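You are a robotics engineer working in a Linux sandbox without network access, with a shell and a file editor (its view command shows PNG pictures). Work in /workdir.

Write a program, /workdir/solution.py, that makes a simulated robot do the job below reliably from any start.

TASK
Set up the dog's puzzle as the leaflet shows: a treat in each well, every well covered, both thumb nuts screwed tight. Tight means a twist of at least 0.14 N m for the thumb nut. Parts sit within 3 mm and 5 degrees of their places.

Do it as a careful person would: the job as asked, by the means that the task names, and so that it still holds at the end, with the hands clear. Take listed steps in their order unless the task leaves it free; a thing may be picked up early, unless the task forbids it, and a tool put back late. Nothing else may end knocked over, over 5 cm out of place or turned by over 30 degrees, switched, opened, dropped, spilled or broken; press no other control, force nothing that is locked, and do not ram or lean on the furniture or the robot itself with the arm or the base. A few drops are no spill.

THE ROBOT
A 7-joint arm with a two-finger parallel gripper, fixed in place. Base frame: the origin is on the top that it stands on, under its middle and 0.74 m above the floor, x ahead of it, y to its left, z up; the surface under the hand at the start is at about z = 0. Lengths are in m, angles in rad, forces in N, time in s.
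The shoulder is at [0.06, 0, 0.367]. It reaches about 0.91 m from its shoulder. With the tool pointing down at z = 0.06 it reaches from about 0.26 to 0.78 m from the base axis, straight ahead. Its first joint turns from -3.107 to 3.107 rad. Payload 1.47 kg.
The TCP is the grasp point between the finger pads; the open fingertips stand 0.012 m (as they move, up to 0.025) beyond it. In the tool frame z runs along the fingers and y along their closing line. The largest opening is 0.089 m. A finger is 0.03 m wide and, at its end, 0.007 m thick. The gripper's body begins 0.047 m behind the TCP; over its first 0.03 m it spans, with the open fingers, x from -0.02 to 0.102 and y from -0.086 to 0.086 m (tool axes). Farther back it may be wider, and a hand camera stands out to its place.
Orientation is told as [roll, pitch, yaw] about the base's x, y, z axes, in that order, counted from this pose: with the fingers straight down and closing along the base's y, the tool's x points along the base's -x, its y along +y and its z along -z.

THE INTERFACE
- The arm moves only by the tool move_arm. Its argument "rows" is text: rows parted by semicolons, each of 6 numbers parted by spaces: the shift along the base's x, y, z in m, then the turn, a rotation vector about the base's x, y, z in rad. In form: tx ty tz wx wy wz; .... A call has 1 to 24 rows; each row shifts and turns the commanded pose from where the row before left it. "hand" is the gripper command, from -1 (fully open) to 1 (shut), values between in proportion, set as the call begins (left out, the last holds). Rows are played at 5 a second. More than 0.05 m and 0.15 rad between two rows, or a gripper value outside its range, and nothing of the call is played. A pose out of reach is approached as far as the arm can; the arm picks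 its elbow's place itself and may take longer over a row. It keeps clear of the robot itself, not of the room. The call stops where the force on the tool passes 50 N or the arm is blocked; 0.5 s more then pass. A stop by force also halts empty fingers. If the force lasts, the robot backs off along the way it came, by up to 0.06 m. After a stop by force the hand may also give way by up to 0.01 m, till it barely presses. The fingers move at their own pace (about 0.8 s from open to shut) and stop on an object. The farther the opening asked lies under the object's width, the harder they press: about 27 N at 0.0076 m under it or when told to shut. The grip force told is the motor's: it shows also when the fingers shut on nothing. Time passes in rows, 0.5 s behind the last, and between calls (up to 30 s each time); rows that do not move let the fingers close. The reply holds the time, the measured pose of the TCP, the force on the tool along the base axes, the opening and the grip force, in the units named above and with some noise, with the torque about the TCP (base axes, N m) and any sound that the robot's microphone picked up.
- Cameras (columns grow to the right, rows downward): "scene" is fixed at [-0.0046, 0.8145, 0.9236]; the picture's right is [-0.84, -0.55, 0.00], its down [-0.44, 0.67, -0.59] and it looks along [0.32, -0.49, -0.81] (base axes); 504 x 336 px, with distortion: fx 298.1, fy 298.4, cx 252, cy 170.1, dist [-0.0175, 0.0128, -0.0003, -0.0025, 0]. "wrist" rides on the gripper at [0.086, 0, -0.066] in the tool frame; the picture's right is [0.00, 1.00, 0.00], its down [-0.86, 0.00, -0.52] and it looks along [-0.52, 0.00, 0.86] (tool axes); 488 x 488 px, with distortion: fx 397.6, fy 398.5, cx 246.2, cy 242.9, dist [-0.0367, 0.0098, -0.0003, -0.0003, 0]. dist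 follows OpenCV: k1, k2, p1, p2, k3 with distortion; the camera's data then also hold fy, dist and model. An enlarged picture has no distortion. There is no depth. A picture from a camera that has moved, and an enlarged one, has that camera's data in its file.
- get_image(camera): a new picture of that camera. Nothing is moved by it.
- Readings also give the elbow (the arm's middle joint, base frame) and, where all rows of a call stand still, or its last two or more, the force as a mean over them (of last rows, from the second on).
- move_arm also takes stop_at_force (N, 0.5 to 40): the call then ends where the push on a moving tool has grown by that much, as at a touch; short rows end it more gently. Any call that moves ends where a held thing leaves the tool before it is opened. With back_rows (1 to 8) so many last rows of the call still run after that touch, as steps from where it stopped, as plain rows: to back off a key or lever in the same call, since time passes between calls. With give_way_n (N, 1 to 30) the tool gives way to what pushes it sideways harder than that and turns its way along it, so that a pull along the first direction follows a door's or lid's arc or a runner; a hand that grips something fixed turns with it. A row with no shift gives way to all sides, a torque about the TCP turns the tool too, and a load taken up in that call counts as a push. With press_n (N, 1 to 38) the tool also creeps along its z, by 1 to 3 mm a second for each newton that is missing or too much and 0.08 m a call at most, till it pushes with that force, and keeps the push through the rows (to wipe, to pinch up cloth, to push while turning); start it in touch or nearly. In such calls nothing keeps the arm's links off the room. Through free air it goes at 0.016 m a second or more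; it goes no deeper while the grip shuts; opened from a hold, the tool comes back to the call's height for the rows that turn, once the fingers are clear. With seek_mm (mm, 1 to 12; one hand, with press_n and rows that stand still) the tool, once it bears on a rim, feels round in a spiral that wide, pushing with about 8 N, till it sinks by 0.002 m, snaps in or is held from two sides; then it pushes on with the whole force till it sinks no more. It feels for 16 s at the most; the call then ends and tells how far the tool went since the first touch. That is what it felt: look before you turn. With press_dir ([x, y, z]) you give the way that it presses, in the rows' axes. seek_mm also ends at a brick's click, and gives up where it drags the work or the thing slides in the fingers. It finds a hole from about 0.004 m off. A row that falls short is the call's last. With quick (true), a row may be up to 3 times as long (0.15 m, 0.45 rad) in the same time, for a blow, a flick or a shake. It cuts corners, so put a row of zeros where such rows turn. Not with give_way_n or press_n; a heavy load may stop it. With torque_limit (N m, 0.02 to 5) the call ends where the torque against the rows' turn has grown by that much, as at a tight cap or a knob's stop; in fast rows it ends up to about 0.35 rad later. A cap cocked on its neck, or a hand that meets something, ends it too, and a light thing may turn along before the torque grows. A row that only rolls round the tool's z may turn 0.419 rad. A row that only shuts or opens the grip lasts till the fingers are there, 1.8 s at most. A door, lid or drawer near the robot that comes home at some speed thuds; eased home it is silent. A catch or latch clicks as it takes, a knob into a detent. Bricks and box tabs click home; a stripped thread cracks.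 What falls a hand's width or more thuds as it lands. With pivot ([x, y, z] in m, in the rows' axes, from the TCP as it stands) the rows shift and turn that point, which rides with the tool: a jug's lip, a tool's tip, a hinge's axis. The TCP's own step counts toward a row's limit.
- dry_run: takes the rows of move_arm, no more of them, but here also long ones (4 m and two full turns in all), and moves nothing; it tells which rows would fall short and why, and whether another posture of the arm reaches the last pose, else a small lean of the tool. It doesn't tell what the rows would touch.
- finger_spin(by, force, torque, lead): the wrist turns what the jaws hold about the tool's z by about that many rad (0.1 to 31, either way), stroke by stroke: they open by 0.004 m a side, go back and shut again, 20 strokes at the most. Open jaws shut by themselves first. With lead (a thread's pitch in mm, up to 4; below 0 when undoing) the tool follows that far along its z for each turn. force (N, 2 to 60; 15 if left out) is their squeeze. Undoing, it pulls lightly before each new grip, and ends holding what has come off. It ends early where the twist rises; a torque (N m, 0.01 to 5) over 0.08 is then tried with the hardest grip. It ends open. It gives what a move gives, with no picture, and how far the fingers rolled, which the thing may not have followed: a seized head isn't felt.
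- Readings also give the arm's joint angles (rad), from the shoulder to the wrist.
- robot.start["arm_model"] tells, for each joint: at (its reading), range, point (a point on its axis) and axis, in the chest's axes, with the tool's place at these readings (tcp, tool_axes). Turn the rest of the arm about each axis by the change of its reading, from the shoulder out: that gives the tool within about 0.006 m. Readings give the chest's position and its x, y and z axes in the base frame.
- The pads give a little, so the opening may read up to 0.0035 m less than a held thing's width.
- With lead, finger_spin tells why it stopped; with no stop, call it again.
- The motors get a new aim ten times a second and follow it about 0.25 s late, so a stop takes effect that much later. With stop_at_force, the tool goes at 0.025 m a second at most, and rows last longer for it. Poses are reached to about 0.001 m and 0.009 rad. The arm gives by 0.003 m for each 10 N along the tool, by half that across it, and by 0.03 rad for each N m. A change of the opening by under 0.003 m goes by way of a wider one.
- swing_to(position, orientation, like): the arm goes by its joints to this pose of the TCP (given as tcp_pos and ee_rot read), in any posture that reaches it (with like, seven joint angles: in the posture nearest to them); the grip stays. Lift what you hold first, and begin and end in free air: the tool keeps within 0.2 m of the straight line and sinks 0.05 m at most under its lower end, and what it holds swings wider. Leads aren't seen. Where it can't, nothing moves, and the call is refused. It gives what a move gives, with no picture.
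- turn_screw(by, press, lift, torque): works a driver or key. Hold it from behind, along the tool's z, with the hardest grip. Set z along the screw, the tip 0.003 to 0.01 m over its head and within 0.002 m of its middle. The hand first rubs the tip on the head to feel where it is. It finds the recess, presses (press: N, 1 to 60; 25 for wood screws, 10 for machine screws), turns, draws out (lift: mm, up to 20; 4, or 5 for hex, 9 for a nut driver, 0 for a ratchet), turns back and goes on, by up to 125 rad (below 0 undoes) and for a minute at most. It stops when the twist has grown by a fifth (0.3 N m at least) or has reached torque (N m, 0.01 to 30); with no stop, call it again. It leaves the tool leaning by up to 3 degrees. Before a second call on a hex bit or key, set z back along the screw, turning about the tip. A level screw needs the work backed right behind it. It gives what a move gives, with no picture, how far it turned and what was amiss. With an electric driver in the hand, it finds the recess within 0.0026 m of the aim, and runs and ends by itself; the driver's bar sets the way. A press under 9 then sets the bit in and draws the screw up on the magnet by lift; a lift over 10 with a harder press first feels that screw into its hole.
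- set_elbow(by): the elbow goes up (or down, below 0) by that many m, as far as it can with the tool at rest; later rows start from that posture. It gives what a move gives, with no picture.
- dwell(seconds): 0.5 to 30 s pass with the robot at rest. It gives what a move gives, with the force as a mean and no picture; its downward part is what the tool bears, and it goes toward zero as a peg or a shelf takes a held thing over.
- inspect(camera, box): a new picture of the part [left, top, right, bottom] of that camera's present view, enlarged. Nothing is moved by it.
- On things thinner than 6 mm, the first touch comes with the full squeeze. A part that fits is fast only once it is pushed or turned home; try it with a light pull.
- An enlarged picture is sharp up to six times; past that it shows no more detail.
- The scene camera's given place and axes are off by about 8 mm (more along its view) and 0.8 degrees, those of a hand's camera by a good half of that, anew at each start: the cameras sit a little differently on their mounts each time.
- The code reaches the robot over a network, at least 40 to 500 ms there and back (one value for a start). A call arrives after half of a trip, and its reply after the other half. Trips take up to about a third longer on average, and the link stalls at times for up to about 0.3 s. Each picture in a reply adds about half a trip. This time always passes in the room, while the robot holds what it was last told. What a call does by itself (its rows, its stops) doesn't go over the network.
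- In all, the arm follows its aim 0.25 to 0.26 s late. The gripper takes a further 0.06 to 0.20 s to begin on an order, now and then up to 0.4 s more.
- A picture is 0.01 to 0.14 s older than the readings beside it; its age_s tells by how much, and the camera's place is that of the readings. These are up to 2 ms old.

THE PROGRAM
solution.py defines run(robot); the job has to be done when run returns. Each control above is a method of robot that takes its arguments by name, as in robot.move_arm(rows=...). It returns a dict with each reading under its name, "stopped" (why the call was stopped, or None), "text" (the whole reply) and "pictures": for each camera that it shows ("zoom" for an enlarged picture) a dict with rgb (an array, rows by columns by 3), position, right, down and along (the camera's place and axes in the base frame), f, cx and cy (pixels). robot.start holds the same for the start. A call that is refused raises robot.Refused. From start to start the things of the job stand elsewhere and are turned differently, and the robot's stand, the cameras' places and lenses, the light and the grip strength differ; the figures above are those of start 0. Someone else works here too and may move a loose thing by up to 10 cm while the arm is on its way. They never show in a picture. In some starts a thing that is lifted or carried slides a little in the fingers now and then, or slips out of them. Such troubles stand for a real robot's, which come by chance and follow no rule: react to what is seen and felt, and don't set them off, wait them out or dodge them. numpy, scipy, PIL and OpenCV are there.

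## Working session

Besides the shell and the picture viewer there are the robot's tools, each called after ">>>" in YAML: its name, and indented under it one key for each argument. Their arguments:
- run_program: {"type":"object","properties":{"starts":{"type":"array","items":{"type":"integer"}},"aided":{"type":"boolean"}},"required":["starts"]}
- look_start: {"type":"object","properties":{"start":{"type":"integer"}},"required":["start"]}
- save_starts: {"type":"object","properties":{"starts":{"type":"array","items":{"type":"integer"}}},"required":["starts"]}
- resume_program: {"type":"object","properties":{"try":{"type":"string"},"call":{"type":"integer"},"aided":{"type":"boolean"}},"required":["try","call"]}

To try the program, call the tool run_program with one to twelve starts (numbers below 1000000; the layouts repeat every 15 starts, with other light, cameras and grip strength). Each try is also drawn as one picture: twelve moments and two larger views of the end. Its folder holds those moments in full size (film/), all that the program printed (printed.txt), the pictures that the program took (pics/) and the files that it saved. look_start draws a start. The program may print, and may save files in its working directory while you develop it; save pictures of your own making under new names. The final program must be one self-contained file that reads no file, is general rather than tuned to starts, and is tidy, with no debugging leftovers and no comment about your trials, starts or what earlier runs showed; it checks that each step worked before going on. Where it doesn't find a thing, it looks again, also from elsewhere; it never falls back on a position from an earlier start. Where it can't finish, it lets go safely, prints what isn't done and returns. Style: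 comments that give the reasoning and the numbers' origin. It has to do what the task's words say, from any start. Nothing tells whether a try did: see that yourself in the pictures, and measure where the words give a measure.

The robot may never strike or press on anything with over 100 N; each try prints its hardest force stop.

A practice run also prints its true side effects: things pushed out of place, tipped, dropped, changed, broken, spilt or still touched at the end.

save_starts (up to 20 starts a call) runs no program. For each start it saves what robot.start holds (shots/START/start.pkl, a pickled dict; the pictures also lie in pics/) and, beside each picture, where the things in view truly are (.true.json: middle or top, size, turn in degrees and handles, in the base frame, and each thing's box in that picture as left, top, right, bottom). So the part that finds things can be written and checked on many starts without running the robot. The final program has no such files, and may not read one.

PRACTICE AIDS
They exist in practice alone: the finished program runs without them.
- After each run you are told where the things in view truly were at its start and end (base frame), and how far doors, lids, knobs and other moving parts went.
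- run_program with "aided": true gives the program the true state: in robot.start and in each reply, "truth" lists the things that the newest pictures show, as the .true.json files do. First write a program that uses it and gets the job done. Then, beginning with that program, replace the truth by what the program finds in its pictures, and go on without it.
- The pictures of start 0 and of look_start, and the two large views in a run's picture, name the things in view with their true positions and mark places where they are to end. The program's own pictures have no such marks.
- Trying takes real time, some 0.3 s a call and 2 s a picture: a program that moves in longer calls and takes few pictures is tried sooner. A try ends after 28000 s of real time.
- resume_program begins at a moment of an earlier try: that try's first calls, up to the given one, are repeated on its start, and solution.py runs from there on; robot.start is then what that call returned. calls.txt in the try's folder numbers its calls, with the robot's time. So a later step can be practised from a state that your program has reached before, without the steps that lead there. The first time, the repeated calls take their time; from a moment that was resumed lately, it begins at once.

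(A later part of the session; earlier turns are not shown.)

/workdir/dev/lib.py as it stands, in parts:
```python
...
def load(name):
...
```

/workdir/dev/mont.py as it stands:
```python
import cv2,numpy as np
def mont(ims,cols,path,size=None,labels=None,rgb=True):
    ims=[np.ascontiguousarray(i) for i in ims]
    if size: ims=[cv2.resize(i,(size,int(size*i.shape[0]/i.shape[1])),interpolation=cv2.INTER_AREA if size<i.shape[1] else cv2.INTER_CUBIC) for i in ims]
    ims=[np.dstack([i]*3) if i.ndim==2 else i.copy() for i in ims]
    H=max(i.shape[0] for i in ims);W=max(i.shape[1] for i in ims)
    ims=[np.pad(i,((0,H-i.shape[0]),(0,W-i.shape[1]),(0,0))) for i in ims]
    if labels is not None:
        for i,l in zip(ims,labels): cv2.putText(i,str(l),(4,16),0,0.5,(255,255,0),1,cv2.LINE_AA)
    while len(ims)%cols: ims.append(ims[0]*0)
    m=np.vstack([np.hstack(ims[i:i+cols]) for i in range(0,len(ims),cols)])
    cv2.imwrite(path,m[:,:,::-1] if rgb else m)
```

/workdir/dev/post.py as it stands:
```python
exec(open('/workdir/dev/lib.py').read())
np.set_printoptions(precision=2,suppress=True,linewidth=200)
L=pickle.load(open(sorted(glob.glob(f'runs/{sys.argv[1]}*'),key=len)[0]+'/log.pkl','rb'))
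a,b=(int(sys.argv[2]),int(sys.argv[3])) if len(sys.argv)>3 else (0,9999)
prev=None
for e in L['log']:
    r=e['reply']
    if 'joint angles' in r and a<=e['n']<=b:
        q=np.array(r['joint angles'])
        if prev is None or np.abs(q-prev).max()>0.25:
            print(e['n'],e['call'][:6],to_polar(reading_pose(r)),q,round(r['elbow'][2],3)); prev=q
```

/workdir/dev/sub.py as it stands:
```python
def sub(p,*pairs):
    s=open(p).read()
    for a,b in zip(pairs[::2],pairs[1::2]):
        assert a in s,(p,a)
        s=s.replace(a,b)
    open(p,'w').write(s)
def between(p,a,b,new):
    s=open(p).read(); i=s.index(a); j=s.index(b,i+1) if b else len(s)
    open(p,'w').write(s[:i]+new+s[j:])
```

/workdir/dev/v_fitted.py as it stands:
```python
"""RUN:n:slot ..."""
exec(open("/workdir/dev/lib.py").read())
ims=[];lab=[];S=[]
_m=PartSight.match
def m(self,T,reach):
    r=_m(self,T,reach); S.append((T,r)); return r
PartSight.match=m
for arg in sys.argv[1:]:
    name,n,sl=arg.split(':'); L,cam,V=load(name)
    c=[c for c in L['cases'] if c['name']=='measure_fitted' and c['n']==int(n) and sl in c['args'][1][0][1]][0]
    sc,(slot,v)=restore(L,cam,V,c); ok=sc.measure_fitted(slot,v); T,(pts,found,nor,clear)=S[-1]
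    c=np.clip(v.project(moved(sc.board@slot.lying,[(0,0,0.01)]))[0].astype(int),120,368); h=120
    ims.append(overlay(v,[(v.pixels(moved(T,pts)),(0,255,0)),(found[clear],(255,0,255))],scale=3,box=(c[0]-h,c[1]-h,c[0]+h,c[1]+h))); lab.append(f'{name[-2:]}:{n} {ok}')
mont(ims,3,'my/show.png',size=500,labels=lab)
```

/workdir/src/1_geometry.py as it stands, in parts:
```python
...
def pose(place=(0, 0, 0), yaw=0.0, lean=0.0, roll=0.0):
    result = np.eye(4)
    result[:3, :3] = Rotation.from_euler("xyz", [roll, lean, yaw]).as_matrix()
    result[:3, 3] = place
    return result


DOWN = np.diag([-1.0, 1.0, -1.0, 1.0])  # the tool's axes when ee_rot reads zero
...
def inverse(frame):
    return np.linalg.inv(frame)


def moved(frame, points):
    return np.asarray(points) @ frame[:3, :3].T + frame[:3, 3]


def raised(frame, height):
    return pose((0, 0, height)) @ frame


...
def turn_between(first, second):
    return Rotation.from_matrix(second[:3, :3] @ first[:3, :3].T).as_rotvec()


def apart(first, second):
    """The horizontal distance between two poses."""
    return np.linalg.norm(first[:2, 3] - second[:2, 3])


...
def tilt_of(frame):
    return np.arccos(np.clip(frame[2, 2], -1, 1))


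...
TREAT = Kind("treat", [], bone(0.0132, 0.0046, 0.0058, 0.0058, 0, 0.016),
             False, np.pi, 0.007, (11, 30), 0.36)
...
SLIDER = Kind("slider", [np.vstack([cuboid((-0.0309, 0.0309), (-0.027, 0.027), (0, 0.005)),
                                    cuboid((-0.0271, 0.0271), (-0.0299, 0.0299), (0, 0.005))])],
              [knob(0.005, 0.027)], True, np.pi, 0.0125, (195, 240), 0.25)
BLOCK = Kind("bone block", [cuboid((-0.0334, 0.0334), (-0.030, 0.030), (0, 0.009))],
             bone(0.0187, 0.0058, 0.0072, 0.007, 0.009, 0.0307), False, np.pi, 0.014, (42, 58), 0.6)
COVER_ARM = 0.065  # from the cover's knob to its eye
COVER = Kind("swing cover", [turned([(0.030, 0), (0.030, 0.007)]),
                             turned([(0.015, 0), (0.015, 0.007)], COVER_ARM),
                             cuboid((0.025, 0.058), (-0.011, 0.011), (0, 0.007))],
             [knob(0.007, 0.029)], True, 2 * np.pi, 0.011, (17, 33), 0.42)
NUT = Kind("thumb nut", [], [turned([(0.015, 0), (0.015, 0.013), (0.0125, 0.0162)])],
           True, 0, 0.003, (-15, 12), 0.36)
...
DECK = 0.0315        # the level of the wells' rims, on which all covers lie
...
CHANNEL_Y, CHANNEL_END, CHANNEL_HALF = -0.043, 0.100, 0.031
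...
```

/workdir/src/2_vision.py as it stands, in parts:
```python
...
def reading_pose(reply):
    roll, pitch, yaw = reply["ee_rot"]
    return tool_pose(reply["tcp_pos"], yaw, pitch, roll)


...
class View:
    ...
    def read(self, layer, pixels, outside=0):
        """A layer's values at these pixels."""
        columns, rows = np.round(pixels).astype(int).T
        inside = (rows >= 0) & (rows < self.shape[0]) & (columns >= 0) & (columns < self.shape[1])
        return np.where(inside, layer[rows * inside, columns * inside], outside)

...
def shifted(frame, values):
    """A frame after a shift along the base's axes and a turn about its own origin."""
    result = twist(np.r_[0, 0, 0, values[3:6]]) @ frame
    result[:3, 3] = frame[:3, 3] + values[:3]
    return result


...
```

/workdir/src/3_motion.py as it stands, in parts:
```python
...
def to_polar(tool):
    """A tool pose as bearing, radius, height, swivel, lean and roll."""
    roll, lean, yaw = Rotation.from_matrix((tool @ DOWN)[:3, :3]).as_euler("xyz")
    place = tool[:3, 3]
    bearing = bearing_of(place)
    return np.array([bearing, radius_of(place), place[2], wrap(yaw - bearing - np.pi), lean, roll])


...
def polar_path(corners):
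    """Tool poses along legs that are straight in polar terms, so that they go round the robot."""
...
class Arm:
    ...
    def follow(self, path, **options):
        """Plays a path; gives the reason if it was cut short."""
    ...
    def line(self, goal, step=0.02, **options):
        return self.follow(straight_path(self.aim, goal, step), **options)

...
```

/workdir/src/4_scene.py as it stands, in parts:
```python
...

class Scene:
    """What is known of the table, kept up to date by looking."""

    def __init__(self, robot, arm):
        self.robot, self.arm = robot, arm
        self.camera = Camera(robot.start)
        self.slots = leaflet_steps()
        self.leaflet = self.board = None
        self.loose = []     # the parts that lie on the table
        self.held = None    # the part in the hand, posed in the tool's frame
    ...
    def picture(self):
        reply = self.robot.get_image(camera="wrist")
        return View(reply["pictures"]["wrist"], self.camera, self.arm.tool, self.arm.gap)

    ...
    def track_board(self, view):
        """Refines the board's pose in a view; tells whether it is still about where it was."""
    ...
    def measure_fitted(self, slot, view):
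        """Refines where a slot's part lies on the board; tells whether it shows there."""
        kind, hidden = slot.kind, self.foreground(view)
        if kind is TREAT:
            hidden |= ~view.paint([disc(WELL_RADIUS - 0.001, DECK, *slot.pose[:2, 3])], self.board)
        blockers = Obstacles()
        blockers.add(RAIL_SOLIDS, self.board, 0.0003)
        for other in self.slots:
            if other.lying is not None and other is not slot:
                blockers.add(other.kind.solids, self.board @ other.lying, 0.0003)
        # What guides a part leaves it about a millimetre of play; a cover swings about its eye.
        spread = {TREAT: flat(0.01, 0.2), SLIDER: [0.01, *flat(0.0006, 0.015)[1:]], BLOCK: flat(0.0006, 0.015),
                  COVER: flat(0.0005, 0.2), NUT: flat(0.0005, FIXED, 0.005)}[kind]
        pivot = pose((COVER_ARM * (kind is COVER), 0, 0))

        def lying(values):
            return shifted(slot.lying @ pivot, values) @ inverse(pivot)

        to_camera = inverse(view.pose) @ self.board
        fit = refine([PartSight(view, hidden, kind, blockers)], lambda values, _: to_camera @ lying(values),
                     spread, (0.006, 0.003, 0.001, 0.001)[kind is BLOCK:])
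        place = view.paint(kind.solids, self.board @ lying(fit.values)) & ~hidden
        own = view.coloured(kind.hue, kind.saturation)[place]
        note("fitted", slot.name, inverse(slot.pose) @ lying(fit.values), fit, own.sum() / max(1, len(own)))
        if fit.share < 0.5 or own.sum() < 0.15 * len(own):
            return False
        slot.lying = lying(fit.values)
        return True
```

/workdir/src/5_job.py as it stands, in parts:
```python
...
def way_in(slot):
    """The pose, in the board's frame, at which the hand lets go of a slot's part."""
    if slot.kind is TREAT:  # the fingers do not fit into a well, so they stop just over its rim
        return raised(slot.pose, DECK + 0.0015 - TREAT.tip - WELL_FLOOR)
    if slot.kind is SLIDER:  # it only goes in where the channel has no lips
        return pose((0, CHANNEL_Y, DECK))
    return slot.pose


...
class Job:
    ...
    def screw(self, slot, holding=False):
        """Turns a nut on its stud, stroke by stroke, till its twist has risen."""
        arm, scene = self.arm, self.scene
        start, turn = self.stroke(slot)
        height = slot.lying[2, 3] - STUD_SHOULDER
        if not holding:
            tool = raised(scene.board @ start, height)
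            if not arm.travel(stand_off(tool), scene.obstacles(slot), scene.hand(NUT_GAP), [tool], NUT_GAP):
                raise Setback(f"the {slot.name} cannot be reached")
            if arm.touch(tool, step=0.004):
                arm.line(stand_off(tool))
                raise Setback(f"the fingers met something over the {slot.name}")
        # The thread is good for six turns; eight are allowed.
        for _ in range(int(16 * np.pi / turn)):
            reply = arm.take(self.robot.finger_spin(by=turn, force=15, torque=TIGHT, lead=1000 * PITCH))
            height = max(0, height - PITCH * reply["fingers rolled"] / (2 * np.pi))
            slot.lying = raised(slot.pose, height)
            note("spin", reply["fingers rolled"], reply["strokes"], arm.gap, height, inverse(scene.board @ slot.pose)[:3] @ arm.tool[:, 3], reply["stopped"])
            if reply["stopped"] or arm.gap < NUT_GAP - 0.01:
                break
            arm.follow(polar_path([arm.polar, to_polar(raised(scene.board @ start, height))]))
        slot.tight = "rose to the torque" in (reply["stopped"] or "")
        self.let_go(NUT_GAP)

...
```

View /workdir/my/show.png

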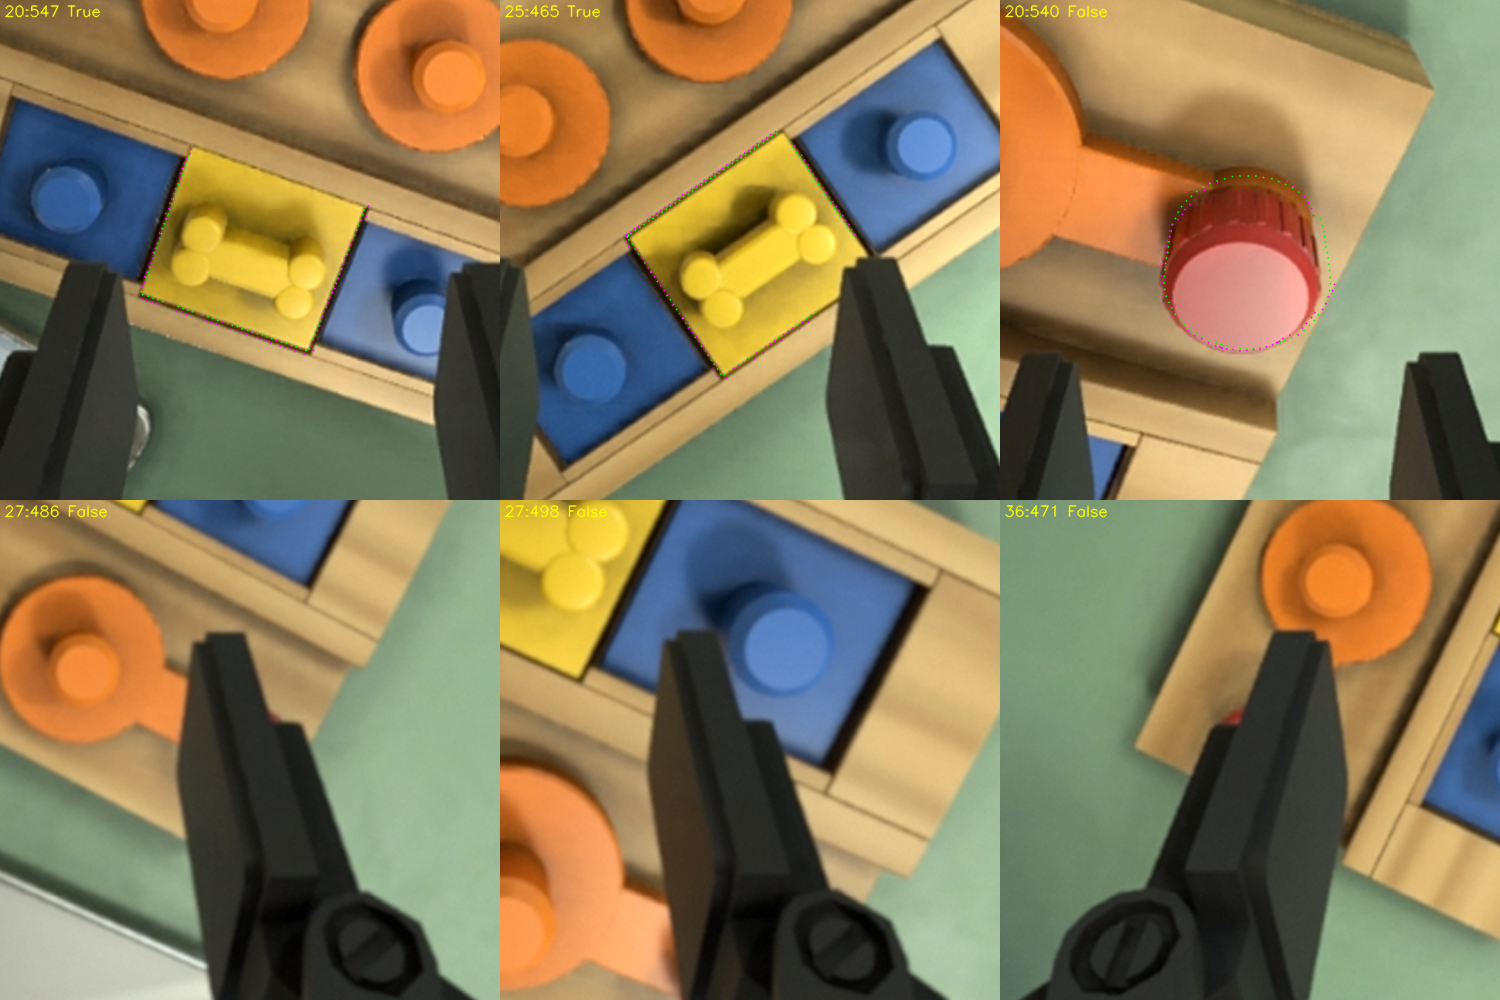

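```bash
cd /workdir && cat >> dev/t_fitted.py <<'EOF'
for x in R:
    if x[3] and (np.nanmax(np.abs(x[7][:2]))>1.5 or (x[2]!='thumb nut' and abs(x[7][3])>2)): print('outlier',x[0],x[1],x[10],round(x[5],2),x[7])
EOF
python3 dev/t_fitted.py 024 2>&1 | grep outlier; python3 dev/show.py 024_start20 440 561 -k=track,fitted,spin,lowered | cut -c1-130 | grep -v "spin.*None" | head -24;  python3 dev/show.py 024_start20 440 561 -k=spin | cut -c1-70 | tail -16
```

```text
outlier 20 547 right slider 0.96 [ 1.6 -0.3 -0.8  0.6]
outlier 20 548 right slider 0.96 [ 1.6 -0.4 -0.8  0.6]
outlier 33 439 left swing cover 1.0 [-0.4  1.9 -1.  -3.6]
outlier 33 446 left swing cover 0.74 [-0.2  1.  -1.  -2.8]
outlier 36 236 right slider 1.0 [ 0.1 -1.6 -0.7  0.1]
outlier 36 266 bone block 0.98 [-2.2 -0.1 -0.9  0.1]
476 spin 1.972 3 0.0434 0 [-0.2 -0.4 28.1] the twist at the wrist rose to the torque asked for
479 track [ 223.3 -266.6    0.2][   0.     0.  -166.6] s0.95/m0.3
479 fitted left thumb nut [-0.  -0.  -0.5][ 0. -0.  0.] s0.97/m0.44 0.9385
493 track [ 223.5 -266.5    0.2][   0.     0.  -166.5] s1.0/m0.24
495 track [ 223.8 -266.5    0.2][   0.     0.  -166.5] s1.0/m0.23
497 lowered [-0.5  0.4  6.9] [-0.7 0.2 -3.2] stopped in row 6: the force on the tool changed by as much as was aske
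537 spin 1.972 3 0.0443 0 [ 3.5 -7.7 28.6] the twist at the wrist rose to the torque asked for
540 track [ 221.4 -268.4    0.2][   0.     0.  -168.5] s0.76/m0.67
540 fitted right thumb nut [-0.2 -0.1  7.2][ 0. -0.  0.] s0.45/m1.27 0.4936
544 track [ 220.1 -261.2    0.2][   0.     0.  -168.4] s1.0/m0.24
544 fitted right thumb nut [ 0.  -0.   0.4][0. 0. 0.] s0.94/m0.33 0.4022
547 track [ 220.  -261.4    0.2][   0.     0.  -168.4] s0.99/m0.21
547 fitted left slider [ 0.2 -0.  -0. ][   0.    -0.  -179.8] s0.84/m0.41 0.9902
547 fitted right slider [0.7 0.  0. ][-0.  -0.   0.1] s0.17/m1.67 0.969
547 fitted bone block [-0.  0.  0.][-0.   0.   0.1] s0.3/m1.45 0.9773
547 fitted left swing cover [-0.1 -0.1 -0. ][ 0.  -0.   0.6] s1.0/m0.2 1
547 fitted right swing cover [ 0.6  0.8 -0. ][-0.  -0.  -0.3] s1.0/m0.31 1
547 fitted left thumb nut [-0.   0.1 -1.5][-0. -0.  0.] s0.96/m0.28 0.7974
547 fitted right thumb nut [ 0.  -0.   0.1][ 0.  0. -0.] s1.0/m0.18 0.7063
548 track [ 220.1 -261.3    0.2][   0.     0.  -168.4] s0.98/m0.21
548 fitted right slider [0.6 0.  0. ][ 0.  -0.  -0.1] s0.25/m1.5 0.9695
552 track [ 219.8 -261.5    0.2][   0.     0.  -168.4] s1.0/m0.09
552 fitted right slider [-1.1  0.   0. ][ 0.  -0.  -0.2] s1.0/m0.05 0.9998
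553 track [ 219.9 -261.4    0.2][   0.     0.  -168.4] s1.0/m0.14
473 spin 2.793 2 0.0449 0.0001098 [-0.4 -0.3 28.2] None
476 spin 1.972 3 0.0434 0 [-0.2 -0.4 28.1] the twist at the wrist rose
498 spin 2.793 2 0.0441 0.00632 [ 0.9 -3.7 35.9] None
501 spin 2.793 2 0.0449 0.005764 [ 3.6 -3.5 33.5] None
504 spin 2.793 2 0.0444 0.005208 [ 4.8 -7.  33.4] None
507 spin 2.793 2 0.0441 0.004653 [ 6.9 -7.7 33.6] None
510 spin 2.793 2 0.0448 0.004097 [ 5.9 -6.7 33.7] None
513 spin 2.793 2 0.0442 0.003542 [ 7.9 -6.2 31.4] None
516 spin 2.793 2 0.0448 0.002986 [ 8.5 -6.  32. ] None
519 spin 2.793 2 0.0439 0.00243 [ 7.2 -8.8 31.9] None
522 spin 2.793 2 0.0449 0.001875 [ 8.4 -5.9 30.4] None
525 spin 2.793 2 0.043 0.001319 [ 8.7 -7.4 30.1] None
528 spin 2.793 2 0.0448 0.0007633 [ 7.5 -8.6 29.9] None
531 spin 2.793 2 0.0441 0.0002076 [ 7.5 -6.1 28.6] None
534 spin 2.793 2 0.0443 0 [ 7.9 -5.1 28.9] None
537 spin 1.972 3 0.0443 0 [ 3.5 -7.7 28.6] the twist at the wrist rose
```

```bash
cd /workdir && cat > dev/spin.py <<'EOF'
exec(open("/workdir/dev/lib.py").read())
np.set_printoptions(precision=2,suppress=True,linewidth=200)
for r in [r for a in sys.argv[1:] for r in sorted(glob.glob(f'runs/{a}*'))]:
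    L=pickle.load(open(r+'/log.pkl','rb')); S=[n for n in L['notes'] if n[1]=='spin']
    groups=[]
    for n in S:
        if groups and n[0]-groups[-1][-1][0]<=4: groups[-1].append(n)
        else: groups.append([n])
    for g in groups:
        d=np.array([1000*np.linalg.norm(n[6][:2]) for n in g]); e=L['log'][g[0][0]-2]['reply']; e2=L['log'][g[0][0]-1]['reply']
        print(r[5:],g[0][0],len(g),'r',to_polar(reading_pose(e))[:2],'max off',d.max().round(1),'q0',np.array(e['joint angles'])[1:6],'q1',np.array(e2['joint angles'])[1:6])
EOF
python3 dev/spin.py 024 023_start1 023_start22 023_start24;  python3 dev/show.py 024_start20 496 508 -c -q | cut -c1-200; python3 dev/post.py 024_start20 490 510
```

```text
024_start20 437 14 r [-0.8  0.4] max off 1.2 q0 [ 0.34  0.27  2.51 -0.27  0.32] q1 [ 0.35 -0.36  2.5   0.42  0.33]
024_start20 498 14 r [-1.36  0.34] max off 11.4 q0 [ 0.23 -0.29  2.7   0.3   0.22] q1 [ 0.33 -0.75  2.67  0.79  0.31]
024_start23 412 14 r [-0.51  0.35] max off 0.8 q0 [ 0.41  0.81  2.6  -0.87  0.39] q1 [ 0.25  0.02  2.66 -0.02  0.23]
024_start23 472 14 r [-0.9   0.49] max off 2.6 q0 [ 0.53 -0.11  2.15  0.12  0.47] q1 [ 0.63 -0.59  2.12  0.65  0.57]
024_start25 358 14 r [1.13 0.39] max off 1.4 q0 [ 0.39  0.49  2.49 -0.54  0.35] q1 [0.33 0.01 2.52 0.   0.29]
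024_start25 420 14 r [0.72 0.5 ] max off 4.1 q0 [ 0.6   0.45  2.09 -0.46  0.54] q1 [ 0.55 -0.11  2.12  0.14  0.48]
024_start26 322 14 r [0.61 0.41] max off 1.2 q0 [ 0.37  0.19  2.45 -0.2   0.33] q1 [ 0.38 -0.23  2.45  0.27  0.33]
024_start26 385 14 r [0.93 0.55] max off 1.8 q0 [ 0.71  0.34  1.87 -0.38  0.62] q1 [ 0.68 -0.14  1.88  0.17  0.59]
024_start27 379 14 r [-0.58  0.33] max off 1.9 q0 [ 0.21  0.23  2.73 -0.23  0.21] q1 [ 0.22 -0.35  2.73  0.36  0.22]
024_start27 441 14 r [-0.1   0.44] max off 0.8 q0 [ 0.46  0.42  2.35 -0.47  0.42] q1 [ 0.42 -0.19  2.37  0.21  0.37]
024_start29 342 14 r [-0.63  0.34] max off 1.2 q0 [ 0.23 -0.13  2.69  0.16  0.22] q1 [ 0.29 -0.56  2.66  0.6   0.28]
024_start29 403 14 r [-0.98  0.5 ] max off 1.5 q0 [ 0.57 -0.32  2.12  0.36  0.5 ] q1 [ 0.7  -0.69  2.08  0.78  0.63]
024_start32 362 15 r [0.24 0.29] max off 2.1 q0 [ 0.16  0.48  2.85 -0.42  0.17] q1 [0.14 0.01 2.86 0.06 0.15]
024_start32 428 14 r [-0.18  0.44] max off 1.5 q0 [ 0.49  0.5   2.32 -0.53  0.44] q1 [ 0.43 -0.15  2.35  0.2   0.38]
024_start33 332 14 r [-0.13  0.34] max off 2.2 q0 [ 0.23  0.06  2.7  -0.06  0.22] q1 [ 0.26 -0.38  2.68  0.42  0.24]
024_start33 393 14 r [-0.38  0.52] max off 1.7 q0 [ 0.6   0.14  2.02 -0.17  0.54] q1 [ 0.65 -0.4   2.    0.45  0.58]
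024_start36 345 14 r [-0.29  0.47] max off 1.7 q0 [ 0.61  0.63  2.19 -0.7   0.55] q1 [ 0.49 -0.09  2.23  0.12  0.43]
024_start36 424 14 r [-0.49  0.65] max off 1.8 q0 [ 0.98  0.31  1.35 -0.33  0.86] q1 [ 0.98 -0.3   1.35  0.33  0.86]
024_start37 313 14 r [-0.04  0.35] max off 1.6 q0 [ 0.3   0.52  2.65 -0.57  0.28] q1 [ 0.25 -0.1   2.67  0.12  0.23]
024_start37 395 14 r [-0.32  0.52] max off 1.1 q0 [ 0.59  0.06  2.03 -0.06  0.52] q1 [ 0.65 -0.43  2.01  0.48  0.58]
023_start16 364 14 r [-0.67  0.42] max off 2.0 q0 [ 0.45 -0.52  2.4   0.58  0.41] q1 [ 0.57 -0.79  2.36  0.87  0.52]
023_start16 427 14 r [-0.66  0.21] max off 6.9 q0 [-0.05 -0.23  3.13 -0.23  0.08] q1 [-0.05  0.32  3.13  0.25  0.07]
023_start16 477 2 r [-0.67  0.21] max off 2.6 q0 [-0.02  0.19  3.13  0.13  0.04] q1 [-0.03  0.15  3.14  0.23  0.04]
023_start16 486 1 r [-0.66  0.21] max off 4.2 q0 [-0.02  0.3   3.13  0.19  0.03] q1 [-0.02  0.28  3.14  0.21  0.02]
023_start17 398 14 r [0.24 0.29] max off 4.7 q0 [-0.47 -2.    2.75 -1.2   0.46] q1 [-0.34 -2.14  2.78 -1.04  0.33]
023_start17 473 14 r [-0.18  0.44] max off 1.1 q0 [ 0.45 -0.32  2.33  0.37  0.41] q1 [ 0.53 -0.62  2.31  0.7   0.49]
023_start18 327 14 r [-0.13  0.34] max off 1.4 q0 [ 0.24  0.23  2.69 -0.21  0.22] q1 [ 0.24 -0.28  2.69  0.33  0.23]
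023_start18 391 15 r [-0.38  0.52] max off 2.9 q0 [ 0.6   0.11  2.02 -0.12  0.53] q1 [ 0.65 -0.44  2.    0.48  0.59]
023_start19 421 14 r [0.61 0.39] max off 1.4 q0 [ 0.35 -0.43  2.52  0.46  0.33] q1 [ 0.4  -0.59  2.5   0.64  0.37]
023_start19 500 14 r [0.18 0.49] max off 2.0 q0 [ 0.54  0.32  2.16 -0.35  0.49] q1 [ 0.53 -0.23  2.17  0.26  0.47]
023_start22 319 14 r [-0.03  0.35] max off 3.1 q0 [ 0.25 -0.11  2.67  0.13  0.23] q1 [ 0.28 -0.47  2.66  0.51  0.27]
023_start22 401 15 r [-0.32  0.52] max off 4.4 q0 [ 0.58  0.01  2.03 -0.01  0.52] q1 [ 0.65 -0.46  2.01  0.51  0.59]
023_start24 366 14 r [-0.78  0.41] max off 1.0 q0 [ 0.37  0.25  2.46 -0.26  0.34] q1 [ 0.39 -0.37  2.45  0.43  0.35]
023_start24 427 14 r [-1.05  0.57] max off 1.9 q0 [ 0.72 -0.19  1.8   0.21  0.63] q1 [ 0.85 -0.62  1.76  0.68  0.76]
496 move_arm ['line', 'touch', 'bring'] {'rows': 1, 'stop_at_force': 3.0} [ 132.  -331.2   81.3] [-0.7, -0.3, 0.7] 0.0287 
497 move_arm ['line', 'touch', 'lower'] {'rows': 15, 'stop_at_force': 3.0} [ 131.8 -331.3   76.6] [-0.7, 0.2, -3.2] 0.0287 stopped in row 6: the force on the tool changed by as much as was asked; the 
498 finger_spin ['put_nut', 'fill', 'persist'] {'by': 2.8000000000000003, 'force': 15, 'torque': 0.2, 'lead': 1.25} [ 129.7 -328.4   77.1] [0.6, 0.1, 0.1] 0.0441 
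499 move_arm ['screw', 'put_nut', 'fill'] {'rows': 24} [ 130.4 -332.1   75.1] [-0.2, 0.6, 0.4] 0.0441 
500 move_arm ['screw', 'put_nut', 'fill'] {'rows': 9} [ 131.4 -331.5   74.8] [-0.6, 0.5, 0.1] 0.0441 
501 finger_spin ['put_nut', 'fill', 'persist'] {'by': 2.8000000000000003, 'force': 15, 'torque': 0.2, 'lead': 1.25} [ 127.2 -329.2   74.7] [0.3, 0.3, -0.2] 0.0449 
502 move_arm ['screw', 'put_nut', 'fill'] {'rows': 24} [ 131.8 -331.4   74.8] [-0.5, -0.7, 0.7] 0.0449 
503 move_arm ['screw', 'put_nut', 'fill'] {'rows': 9} [ 131.7 -331.8   74.9] [0.7, -0.5, -0.7] 0.0449 
504 finger_spin ['put_nut', 'fill', 'persist'] {'by': 2.8000000000000003, 'force': 15, 'torque': 0.2, 'lead': 1.25} [ 125.2 -326.1   74.6] [0.2, -0.2, 0.3] 0.0444 
505 move_arm ['screw', 'put_nut', 'fill'] {'rows': 24} [ 130.1 -330.7   74.9] [-0.3, -0.7, 0.3] 0.0444 
506 move_arm ['screw', 'put_nut', 'fill'] {'rows': 9} [ 131.6 -331.8   74.4] [0.2, 0.2, -0.2] 0.0444 
507 finger_spin ['put_nut', 'fill', 'persist'] {'by': 2.8000000000000003, 'force': 15, 'torque': 0.2, 'lead': 1.25} [ 123.  -325.9   74.8] [0.1, -0.7, 0.4] 0.0441 
508 move_arm ['screw', 'put_nut', 'fill'] {'rows': 24} [ 129.7 -330.1   74.9] [0.2, -0.2, -0.2] 0.0441 
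491 move_a [-1.03  0.36  0.12  1.16  0.    0.  ] [-0.76  0.11 -0.26  2.64  0.08  0.39 -1.21] 0.651
492 move_a [-1.36  0.34  0.11  1.4   0.    0.  ] [-0.94  0.09 -0.4   2.72  0.11  0.34 -1.48] 0.654
498 finger [-1.36  0.34  0.08 -1.4   0.   -0.01] [-0.45  0.33 -0.75  2.67  0.79  0.31  0.82] 0.633
499 move_a [-1.36  0.34  0.08  0.89 -0.   -0.  ] [-0.95  0.25 -0.33  2.69  0.34  0.23 -1.14] 0.642
500 move_a [-1.36  0.34  0.07  1.4   0.    0.  ] [-1.08  0.24 -0.22  2.71  0.25  0.21 -1.59] 0.641
501 finger [-1.37  0.34  0.07 -1.39  0.   -0.  ] [-0.48  0.33 -0.73  2.67  0.8   0.31  0.81] 0.629
502 move_a [-1.36  0.34  0.07  0.89  0.    0.  ] [-0.98  0.24 -0.3   2.7   0.34  0.22 -1.14] 0.642
503 move_a [-1.36  0.34  0.07  1.4  -0.   -0.  ] [-1.09  0.24 -0.22  2.7   0.22  0.22 -1.56] 0.639
504 finger [-1.37  0.33  0.07 -1.39 -0.   -0.01] [-0.51  0.32 -0.7   2.68  0.79  0.29  0.81] 0.633
505 move_a [-1.36  0.34  0.07  0.89  0.    0.  ] [-1.    0.24 -0.29  2.71  0.32  0.22 -1.13] 0.639
506 move_a [-1.36  0.34  0.07  1.4   0.   -0.01] [-1.11  0.24 -0.2   2.7   0.22  0.22 -1.56] 0.639
507 finger [-1.38  0.33  0.07 -1.38 -0.   -0.01] [-0.53  0.31 -0.69  2.69  0.77  0.28  0.81] 0.633
508 move_a [-1.36  0.34  0.07  0.9  -0.   -0.  ] [-1.01  0.24 -0.29  2.7   0.3   0.23 -1.11] 0.641
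509 move_a [-1.36  0.34  0.07  1.39  0.   -0.  ] [-1.13  0.24 -0.18  2.7   0.21  0.21 -1.55] 0.64
510 finger [-1.38  0.33  0.07 -1.39  0.   -0.  ] [-0.53  0.31 -0.69  2.68  0.76  0.28  0.83] 0.634
```

```bash
cd /workdir && python3 dev/show.py 024_start33 436 449 -k=fitted,pushed,track | cut -c1-150; python3 dev/v_fitted.py "024_start33:438:left swing" "024_start33:439:left swing" "024_start33:446:left swing" 024_start36:266:block "024_start20:547:right slider" "024_start36:236:right slider"; python3 - <<'EOF'
exec(open("/workdir/dev/lib.py").read())
L,cam,V=load('024_start33')
for n in (435,438,439,446):
    if n in V: print(n,[(t['name'][:6],t['centre'],t['yaw']) for t in V[n].truth if t['name'] in('swing cover','puzzle board')])
EOF
```

```text
438 track [ 441.8 -147.7    0. ][ -0.    0.  -45.9] s0.97/m0.23
438 fitted left slider [-1.1 -0.   0. ][   0.   -0. -179.] s1.0/m0.08 0.9978
438 fitted right slider [0.7 0.  0. ][ 0.   0.  -0.5] s1.0/m0.07 0.9965
438 fitted bone block [ 0. -0.  0.][ -0.   -0.  179.7] s0.6/m1.01 0.9708
438 fitted left swing cover [0.1 1.1 0. ][-0.  -0.  -3.6] s1.0/m0.28 0.9897
438 fitted right swing cover [-0.2  0.4  0. ][ 0.   0.  -0.3] s1.0/m0.24 1
438 fitted left thumb nut [-0.1  0.1 -0. ][-0. -0. -0.] s0.0/m2.0 nan
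438 fitted right thumb nut [ 0.  -0.1 -0.5][ 0.  0. -0.] s1.0/m0.23 0.684
439 track [ 441.8 -147.7    0. ][ -0.    0.  -45.9] s0.98/m0.18
439 fitted left swing cover [0.2 1.1 0. ][-0.  -0.  -3.6] s0.99/m0.26 0.9941
443 pushed [ 0.   1.1 -0. ] [0.5 0.4 0.2] [0.1 0.2 -1.3] None
446 track [ 441.3 -148.2    0. ][ -0.   0. -46.] s1.0/m0.28
446 fitted left swing cover [ 0.  -0.4  0. ][ 0.  -0.   0.3] s0.98/m0.29 1
447 track [ 441.1 -148.1    0. ][ -0.   0. -46.] s0.99/m0.39
447 fitted left thumb nut [-0.1  0.2 -0. ][-0. -0.  0.] s1.0/m0.3 0.9307
435 [('puzzle', [0.441, -0.148, 0.025], -46.0), ('swing ', [0.517, -0.165, 0.047], 133.0), ('swing ', [0.426, -0.073, 0.047], -46.0)]
438 [('puzzle', [0.441, -0.148, 0.025], -46.0), ('swing ', [0.517, -0.165, 0.047], 133.0), ('swing ', [0.426, -0.073, 0.047], -46.0)]
439 [('puzzle', [0.441, -0.148, 0.025], -46.0), ('swing ', [0.517, -0.165, 0.047], 133.0), ('swing ', [0.426, -0.073, 0.047], -46.0)]
446 [('puzzle', [0.441, -0.148, 0.025], -46.0), ('swing ', [0.517, -0.165, 0.047], 133.0), ('swing ', [0.427, -0.072, 0.047], -46.0)]
```

View /workdir/my/show.png

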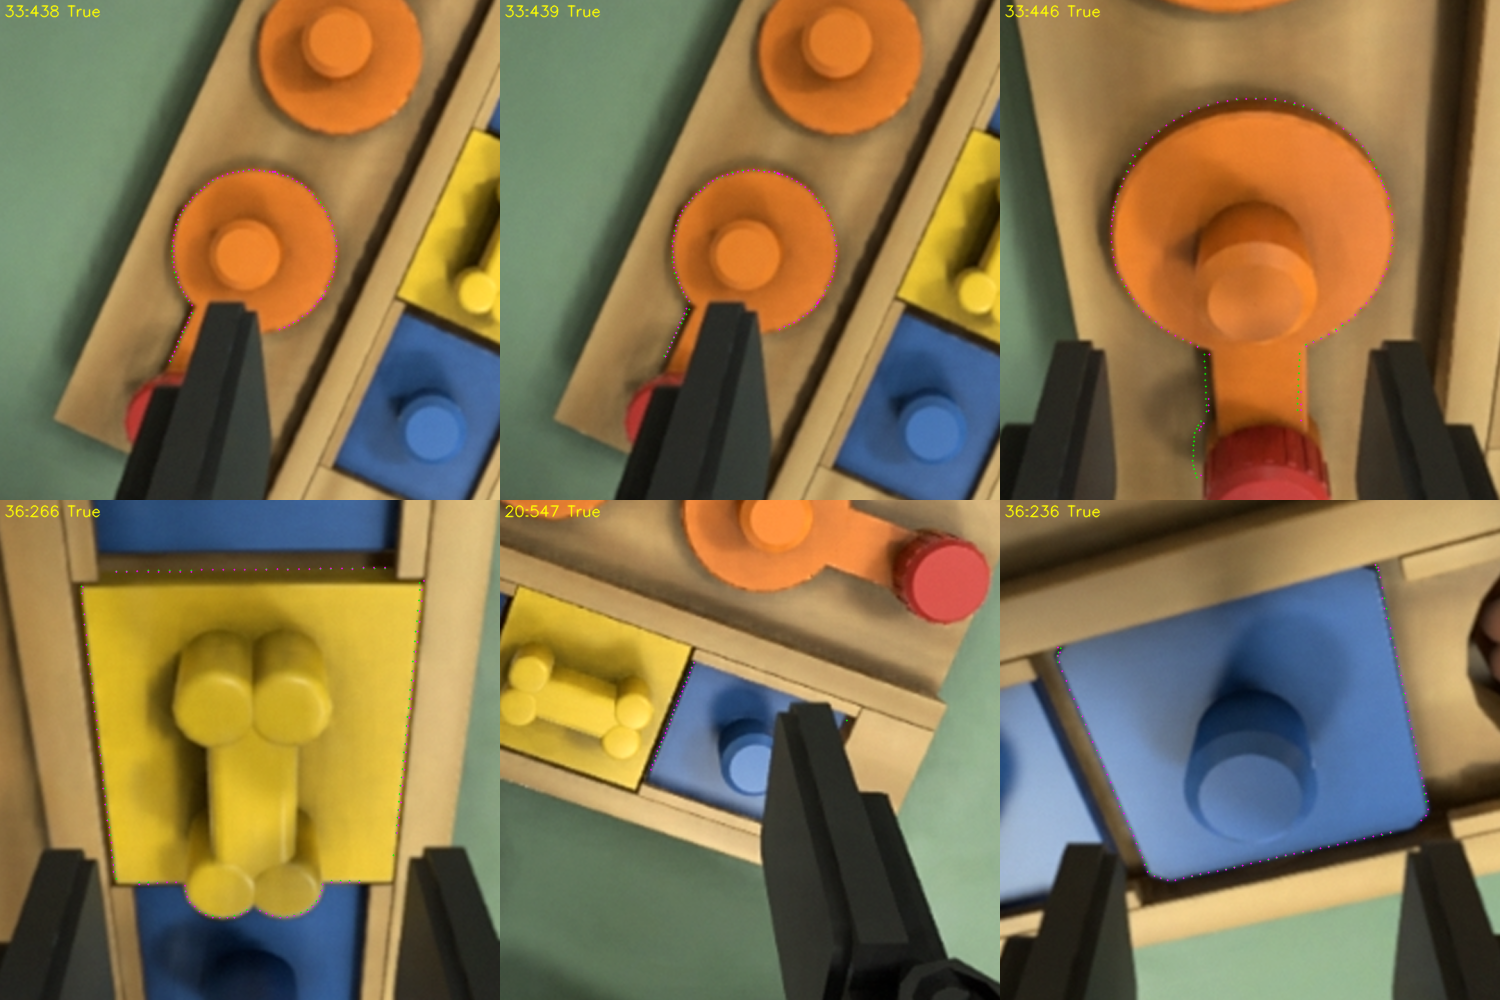

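```bash
cd /workdir && python3 - <<'EOF'
exec(open('dev/sub.py').read())
sub('src/4_scene.py','''        pivot = pose((COVER_ARM * (kind is COVER), 0, 0))

        def lying(values):
            return shifted(slot.lying @ pivot, values) @ inverse(pivot)
''','''        pivot = pose((COVER_ARM * (kind is COVER), 0, 0))
        guess = guided(slot) @ pivot

        def lying(values):
            return shifted(guess, values) @ inverse(pivot)
''','''class Scene:
''','''def guided(slot):
    """The pose in its guide that is nearest to where a slot's part is thought to lie."""
    x, y, z = slot.lying[:3, 3]
    if slot.kind is COVER:
        eye = moved(slot.pose, (COVER_ARM, 0, 0))
        return pose(eye, np.arctan2(eye[1] - y, eye[0] - x)) @ pose((-COVER_ARM, 0, 0))
    return {SLIDER: pose((x, CHANNEL_Y, DECK)), BLOCK: slot.pose,
            NUT: pose((*slot.pose[:2, 3], z))}.get(slot.kind, slot.lying)


class Scene:
''')
sub('src/5_job.py','''    if slot.kind is TREAT:
        return True
    if slot.kind is NUT:''','''    if slot.kind in (TREAT, BLOCK):  # their well or their gap holds them
        return True
    if slot.kind is NUT:''','''            arm.follow(polar_path([arm.polar, to_polar(raised(scene.board @ start, height))]))
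''','''            dragged = apart(arm.tool, scene.board @ start) > 0.0025
            arm.follow(polar_path([arm.polar, to_polar(raised(scene.board @ start, height))]))
            if dragged and scene.track_board(scene.picture()):  # a stroke off the axis drags the board
                arm.line(raised(scene.board @ start, height))
''')
EOF
python3 dev/t_fitted.py 024 2>&1 | sed 's/np.float64//g' | cut -c1-300 | grep -v "^not in" | tail -9
cat > dev/slips.py <<'EOF'
exec(open("/workdir/dev/lib.py").read())
for r in [r for a in sys.argv[1:] for r in sorted(glob.glob(f'runs/{a}*'))]:
    try: L=pickle.load(open(r+'/log.pkl','rb'))
    except Exception: continue
    t0=None; dist=0; last=L['start']
    grips=[n for n in L['notes'] if n[1]=='grip']
    for e in L['log']:
        R=e['reply']
        if 'tcp_pos' not in R: continue
        if e['call']=='move_arm' and e['args'].get('hand')==1.0: t0=R['time']; p0=np.array(R['tcp_pos'])
        if 'left the tool' in (R.get('stopped') or ''):
            g=[n for n in grips if n[0]<e['n']]
            b=[n[2] for n in L['notes'] if n[1]=='track' and n[0]<e['n']]
            print(r[5:],e['n'],g[-1][2] if g else '',e['stack'][1:3],'after',round(R['time']-t0,1),'s; from',1000*p0,'at',1000*np.array(R['tcp_pos']),'in board',1000*moved(inverse(b[-1]),R['tcp_pos']) if b else '')
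EOF
python3 dev/slips.py 01 02
```

```text
swing cover near 22 fail 0 was 0 share [86.2 92.9 97.6] mean [ 0.  -0.1 -0.7  0. ] sd [0.3 0.5 0.3 0.3] max [0.7 0.9 1.3 0.8]
swing cover far 20 fail 0 was 0 share [ 99. 100. 100.] mean [-0.1  0.2 -0.7 -0.1] sd [0.5 0.3 0.4 0.4] max [1.  0.9 1.3 0.9]
thumb nut near 30 fail 4 was 5 share [ 0.  85.7 89.5] mean [ -0.2  -0.    0.4 -19. ] sd [ 0.4  0.4  0.5 45.5] max [ 0.8  0.8  1.4 87.2]
thumb nut far 20 fail 4 was 5 share [ 0.  83.3 90. ] mean [ -0.3   0.   -0.1 -22.5] sd [ 0.4  0.4  0.6 53.1] max [ 0.9  0.9  1.3 87.2]
fail [('20', 540, 'right thumb nut', (0.37), (0.59)), ('27', 486, 'left thumb nut', (0.0), (0.0)), ('27', 498, 'left thumb nut', (0.0), (0.0)), ('32', 473, 'left thumb nut', (0.0), (0.0)), ('33', 438, 'left thumb nut', (0.0), (0.0)), ('36', 469, 'left thumb nut', (0.0), (0.0)), ('36', 471, 'left thu
outlier 20 547 right slider 0.96 [ 1.6 -0.3 -0.8  0.5]
outlier 20 548 right slider 0.96 [ 1.6 -0.4 -0.8  0.6]
outlier 36 236 right slider 1.0 [ 0.1 -1.6 -0.7  0.1]
outlier 36 266 bone block 0.98 [-2.2 -0.1 -0.9  0.1]Traceback (most recent call last):
  File "/workdir/dev/slips.py", line 5, in <module>
    t0=None; dist=0; last=L['start']
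                          ~^^^^^^^^^
TypeError: list indices must be integers or slices, not str
```

```bash
cd /workdir && sed -i "s/^    t0=None; dist=0; last=L\['start'\]/    if not isinstance(L,dict) or 'notes' not in L: continue\n    t0=0;p0=np.zeros(3)/" dev/slips.py && python3 dev/slips.py 01 02; ls runs | tr '\n' ' '
```

```text
021_start11 118 swing cover ['travel', 'bring'] after 2.9 s; from [716.5 149.7  36.6] at [714.1 149.9  79.7] in board [-201.5 -271.7   79.2]
023_start16 312 swing cover ['line', 'set_down'] after 18.5 s; from [ 573.1 -510.6   37.6] at [ 247.5 -359.7   87.3] in board [-57.  206.9  87.2]
023_start17 300 swing cover ['travel', 'set_down'] after 12.7 s; from [ 781.6 -276.8   38.8] at [ 538.6 -324.5  119.9] in board [310.4 -98.  119.4]
024_start25 291 swing cover ['travel', 'set_down'] after 12.3 s; from [728.6 400.4  40. ] at [590.1 238.9 122.6] in board [267.6 -26.7 122.1]
002_start1 003_start1 004_start1 005_start1 006_start8 007_start8 008_start1 010_start4 011_start0 011_start10 011_start11 011_start12 011_start2 011_start5 011_start6 011_start9 012_start0 012_start11 012_start12 012_start5 012_start6 013_start0 014_start0 015_start0 016_start0 017_start0 018_start0 019_start0 020_start0 021_start11 022_start1 022_start11 022_start12 022_start5 023_start16 023_start17 023_start18 023_start19 023_start21 023_start22 023_start23 023_start24 024_start20 024_start23 024_start25 024_start26 024_start27 024_start28 024_start29 024_start30 024_start32 024_start33 024_start36 024_start37 
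```

```bash
cd /workdir && cat > dev/picks.py <<'EOF'
exec(open("/workdir/dev/lib.py").read())
for r in [r for a in sys.argv[1:] for r in sorted(glob.glob(f'runs/{a}*'))]:
    L=pickle.load(open(r+'/log.pkl','rb')); N=L['notes']
    C=[n for n in N if n[1]=='closed']
    for i,c in enumerate(C):
        g=[n for n in N if n[1]=='grip' and n[0]<c[0]][-1]
        end=C[i+1][0] if i+1<len(C) else 9999
        H=[n for n in N if n[1]=='held' and c[0]<n[0]<end]
        slip=any('left the tool' in (e['reply'].get('stopped') or '') for e in L['log'][c[0]:end])
        lean=np.degrees(tilt_of(g[3]@DOWN))
        d=1000*(H[-1][3][:3,3]-H[-1][5][:3,3]) if H else np.zeros(3); a=np.degrees(turn_between(H[-1][5],H[-1][3])) if H else np.zeros(3)
        if slip or not g[4] or np.abs(d).max()>1.8 or np.abs(a[:2]).max()>3:
            print(r[5:],c[0],g[2],'final' if g[4] else 'staged','lean',round(lean),'gap',round(1000*c[2],1),'F',c[4],'SLIP' if slip else '','moved',d,a)
EOF
python3 dev/picks.py 021 022 023 024 | cut -c1-150 | grep -v "start23 .* treat"
```

```text
Traceback (most recent call last):
  File "/workdir/dev/picks.py", line 11, in <module>
    d=1000*(H[-1][3][:3,3]-H[-1][5][:3,3]) if H else np.zeros(3); a=np.degrees(turn_between(H[-1][5],H[-1][3])) if H else np.zeros(3)
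                           ~~~~~^^^
IndexError: list index out of range
```

```bash
cd /workdir && python3 dev/picks.py 023 024 | cut -c1-150 | grep -v "023_start23 .* treat"
```

```text
023_start16 220 bone block staged lean 17 gap 52.2 F 25.6  moved [ 0.  -0.1 -0.4] [-0.   0.1 -0. ]
023_start16 306 swing cover staged lean 9 gap 23.9 F 26.2 SLIP moved [0. 0. 0.] [0. 0. 0.]
023_start17 110 treat staged lean 9 gap 20.1 F 28.1  moved [-0.3 -0.1 -0.2] [-0.   0.1  0.1]
023_start17 254 swing cover staged lean 9 gap 22.6 F 28.2  moved [ 0.2 -0.2 -0.5] [0.  0.4 0.3]
023_start17 297 swing cover staged lean 17 gap 23.6 F 28.2 SLIP moved [0. 0. 0.] [0. 0. 0.]
023_start18 72 treat staged lean 17 gap 36.3 F 27.6  moved [-0.4  0.1 -0. ] [ 0.   0.2 -0.3]
023_start18 131 treat staged lean 9 gap 20.1 F 28.1  moved [-0.2  0.  -0.4] [ 0.   0.  -0.1]
023_start19 158 slider staged lean 17 gap 22.9 F 27.5  moved [-0.5 -0.1  0.4] [-0.   0.4 -0. ]
023_start19 207 slider staged lean 17 gap 23.4 F 27.6  moved [-0.6  0.   0.4] [ 0.1 -0.  -0. ]
023_start19 307 swing cover staged lean 17 gap 23.6 F 28.2  moved [-0.3 -0.   0.1] [0.1 0.3 0.2]
023_start19 353 swing cover staged lean 17 gap 22.7 F 28.1  moved [-0.  -0.1 -0.1] [ 0.2 -0.5 -0.4]
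023_start19 394 thumb nut staged lean 26 gap 29.6 F 28.0  moved [-0.1  0.   0.3] [-0.  0. -0.]
023_start19 472 thumb nut staged lean 17 gap 29.7 F 28.0  moved [ 0.1  0.1 -0. ] [-0.  0.  0.]
023_start22 69 treat staged lean 9 gap 36.3 F 27.8  moved [-0.2 -0.1  0.2] [-0.  -0.   0.4]
023_start22 372 thumb nut staged lean 17 gap 28.6 F 27.5  moved [-0.1 -0.2  0.6] [-0.   0.2  0. ]
023_start24 210 bone block staged lean 9 gap 26.1 F 28.3  moved [-0.2 -0.2  0.5] [-0.   0.4  0.5]
023_start24 248 swing cover staged lean 34 gap 23.6 F 27.5  moved [-0.1 -0.2  0.2] [-0.   0.1 -1. ]
023_start24 313 swing cover staged lean 9 gap 23.4 F 27.7  moved [ 0.1 -0.2  0.1] [-0.  -0.5  0.3]
024_start20 139 treat staged lean 0 gap 36.4 F 27.9  moved [-0.3 -0.  -1. ] [ 0. -0.  0.]
024_start20 198 treat staged lean 34 gap 19.8 F 27.8  moved [-0.2  0.   0.5] [ 0.   0.6 -0. ]
024_start20 331 swing cover staged lean 17 gap 23.7 F 27.8  moved [ 0.3 -0.  -0.3] [-0.2  0.2  0.1]
024_start20 373 swing cover staged lean 17 gap 22.9 F 28.3  moved [ 0.2 -0.1 -0.3] [0.  0.4 0.2]
024_start23 240 bone block staged lean 17 gap 26.0 F 28.1  moved [-0.2 -0.   0.4] [ 0.   0.2 -0. ]
024_start23 336 swing cover staged lean 17 gap 23.0 F 27.7  moved [0.  0.  0.6] [-0.1 -0.5 -0.1]
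024_start23 381 thumb nut staged lean 9 gap 29.2 F 28.3  moved [-0.2 -0.   0.3] [-0.   0.3  0. ]
024_start25 73 treat staged lean 17 gap 20.0 F 27.7  moved [-0.5 -0.1  1.3] [-0.   0.2  0.1]
024_start25 154 treat staged lean 17 gap 19.9 F 28.6  moved [-0.3  0.   0.1] [0.  0.5 0.1]
024_start25 288 swing cover staged lean 26 gap 22.5 F 27.9 SLIP moved [0. 0. 0.] [0. 0. 0.]
024_start26 92 treat staged lean 26 gap 36.4 F 26.9  moved [-0.4  0.2 -0.7] [ 0.   0.4 -0.3]
024_start26 254 swing cover staged lean 26 gap 22.9 F 27.8  moved [ 0.3  0.2 -0.6] [-0.   0.5  0.4]
024_start27 113 treat staged lean 9 gap 36.2 F 26.8  moved [-0.3 -0.  -0. ] [ 0.   0.1 -0. ]
024_start27 155 treat staged lean 26 gap 36.4 F 27.7  moved [-0.4  0.  -0.2] [ 0.   0.4 -0.1]
024_start27 225 slider final lean 0 gap 22.8 F 27.6  moved [ 0.3 -0.3 -2.8] [-0.   0.3  0.3]
024_start27 282 swing cover staged lean 17 gap 22.9 F 28.0  moved [ 0.5 -0.1  0.4] [-0.   0.5  0.5]
024_start27 326 swing cover staged lean 26 gap 22.7 F 28.0  moved [ 0.3 -0.1  0.1] [-0.1 -0.4 -0.4]
024_start28 125 treat staged lean 9 gap 20.0 F 26.5  moved [-0.3 -0.2 -0.2] [-0.   0.5  0. ]
024_start29 110 treat staged lean 9 gap 36.4 F 27.7  moved [-0.3  0.   0.2] [-0. -0. -0.]
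024_start29 211 slider staged lean 9 gap 22.8 F 28.1  moved [0.3 0.1 0.7] [-0.  -0.1  0.2]
024_start30 157 treat staged lean 9 gap 36.2 F 26.9  moved [-0.2  0.1  2.9] [-0.  -0.1  0.3]
024_start30 232 slider staged lean 17 gap 22.6 F 27.7  moved [-0.2 -0.1  1.1] [0.1 0.1 0.6]
024_start32 46 treat final lean 0 gap 20.7 F 28.0  moved [-0.1 -0.   2.8] [-0.  -0.1  0.6]
024_start32 110 treat staged lean 9 gap 20.2 F 27.5  moved [-0.2  0.  -0.1] [0.  0.  0.5]
024_start32 262 swing cover staged lean 9 gap 22.5 F 27.8  moved [ 0.1  0.1 -0.2] [0.  0.4 0.5]
024_start32 305 swing cover staged lean 17 gap 23.9 F 27.8  moved [ 0.4 -0.1 -0.4] [0.  0.2 0.5]
024_start33 74 treat staged lean 17 gap 36.2 F 28.2  moved [-0.4 -0.   0.5] [ 0.   0.2 -0. ]
024_start33 134 treat staged lean 9 gap 20.2 F 28.0  moved [-0.3 -0.   0.2] [-0.   0.4  0.1]
024_start36 116 treat staged lean 9 gap 19.9 F 27.5  moved [-0.3  0.1 -0.1] [0.  0.3 0.1]
024_start36 179 slider staged lean 17 gap 23.5 F 27.9  moved [ 0.4  0.2 -0.1] [-0.   0.1 -0.1]
024_start36 295 swing cover staged lean 26 gap 23.0 F 28.2  moved [-0.1  0.2 -0.1] [-0.   0.   1.3]
024_start36 397 thumb nut staged lean 17 gap 30.3 F 27.2  moved [-0.2  0.2  0.2] [ 0.   0.3 -0. ]
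024_start37 68 treat staged lean 9 gap 36.4 F 26.5  moved [-0.3  0.  -1.4] [-0.   0.1  0.3]
024_start37 366 thumb nut staged lean 17 gap 28.8 F 28.5  moved [ 0.1  0.  -0.4] [-0.  0.  0.]
```

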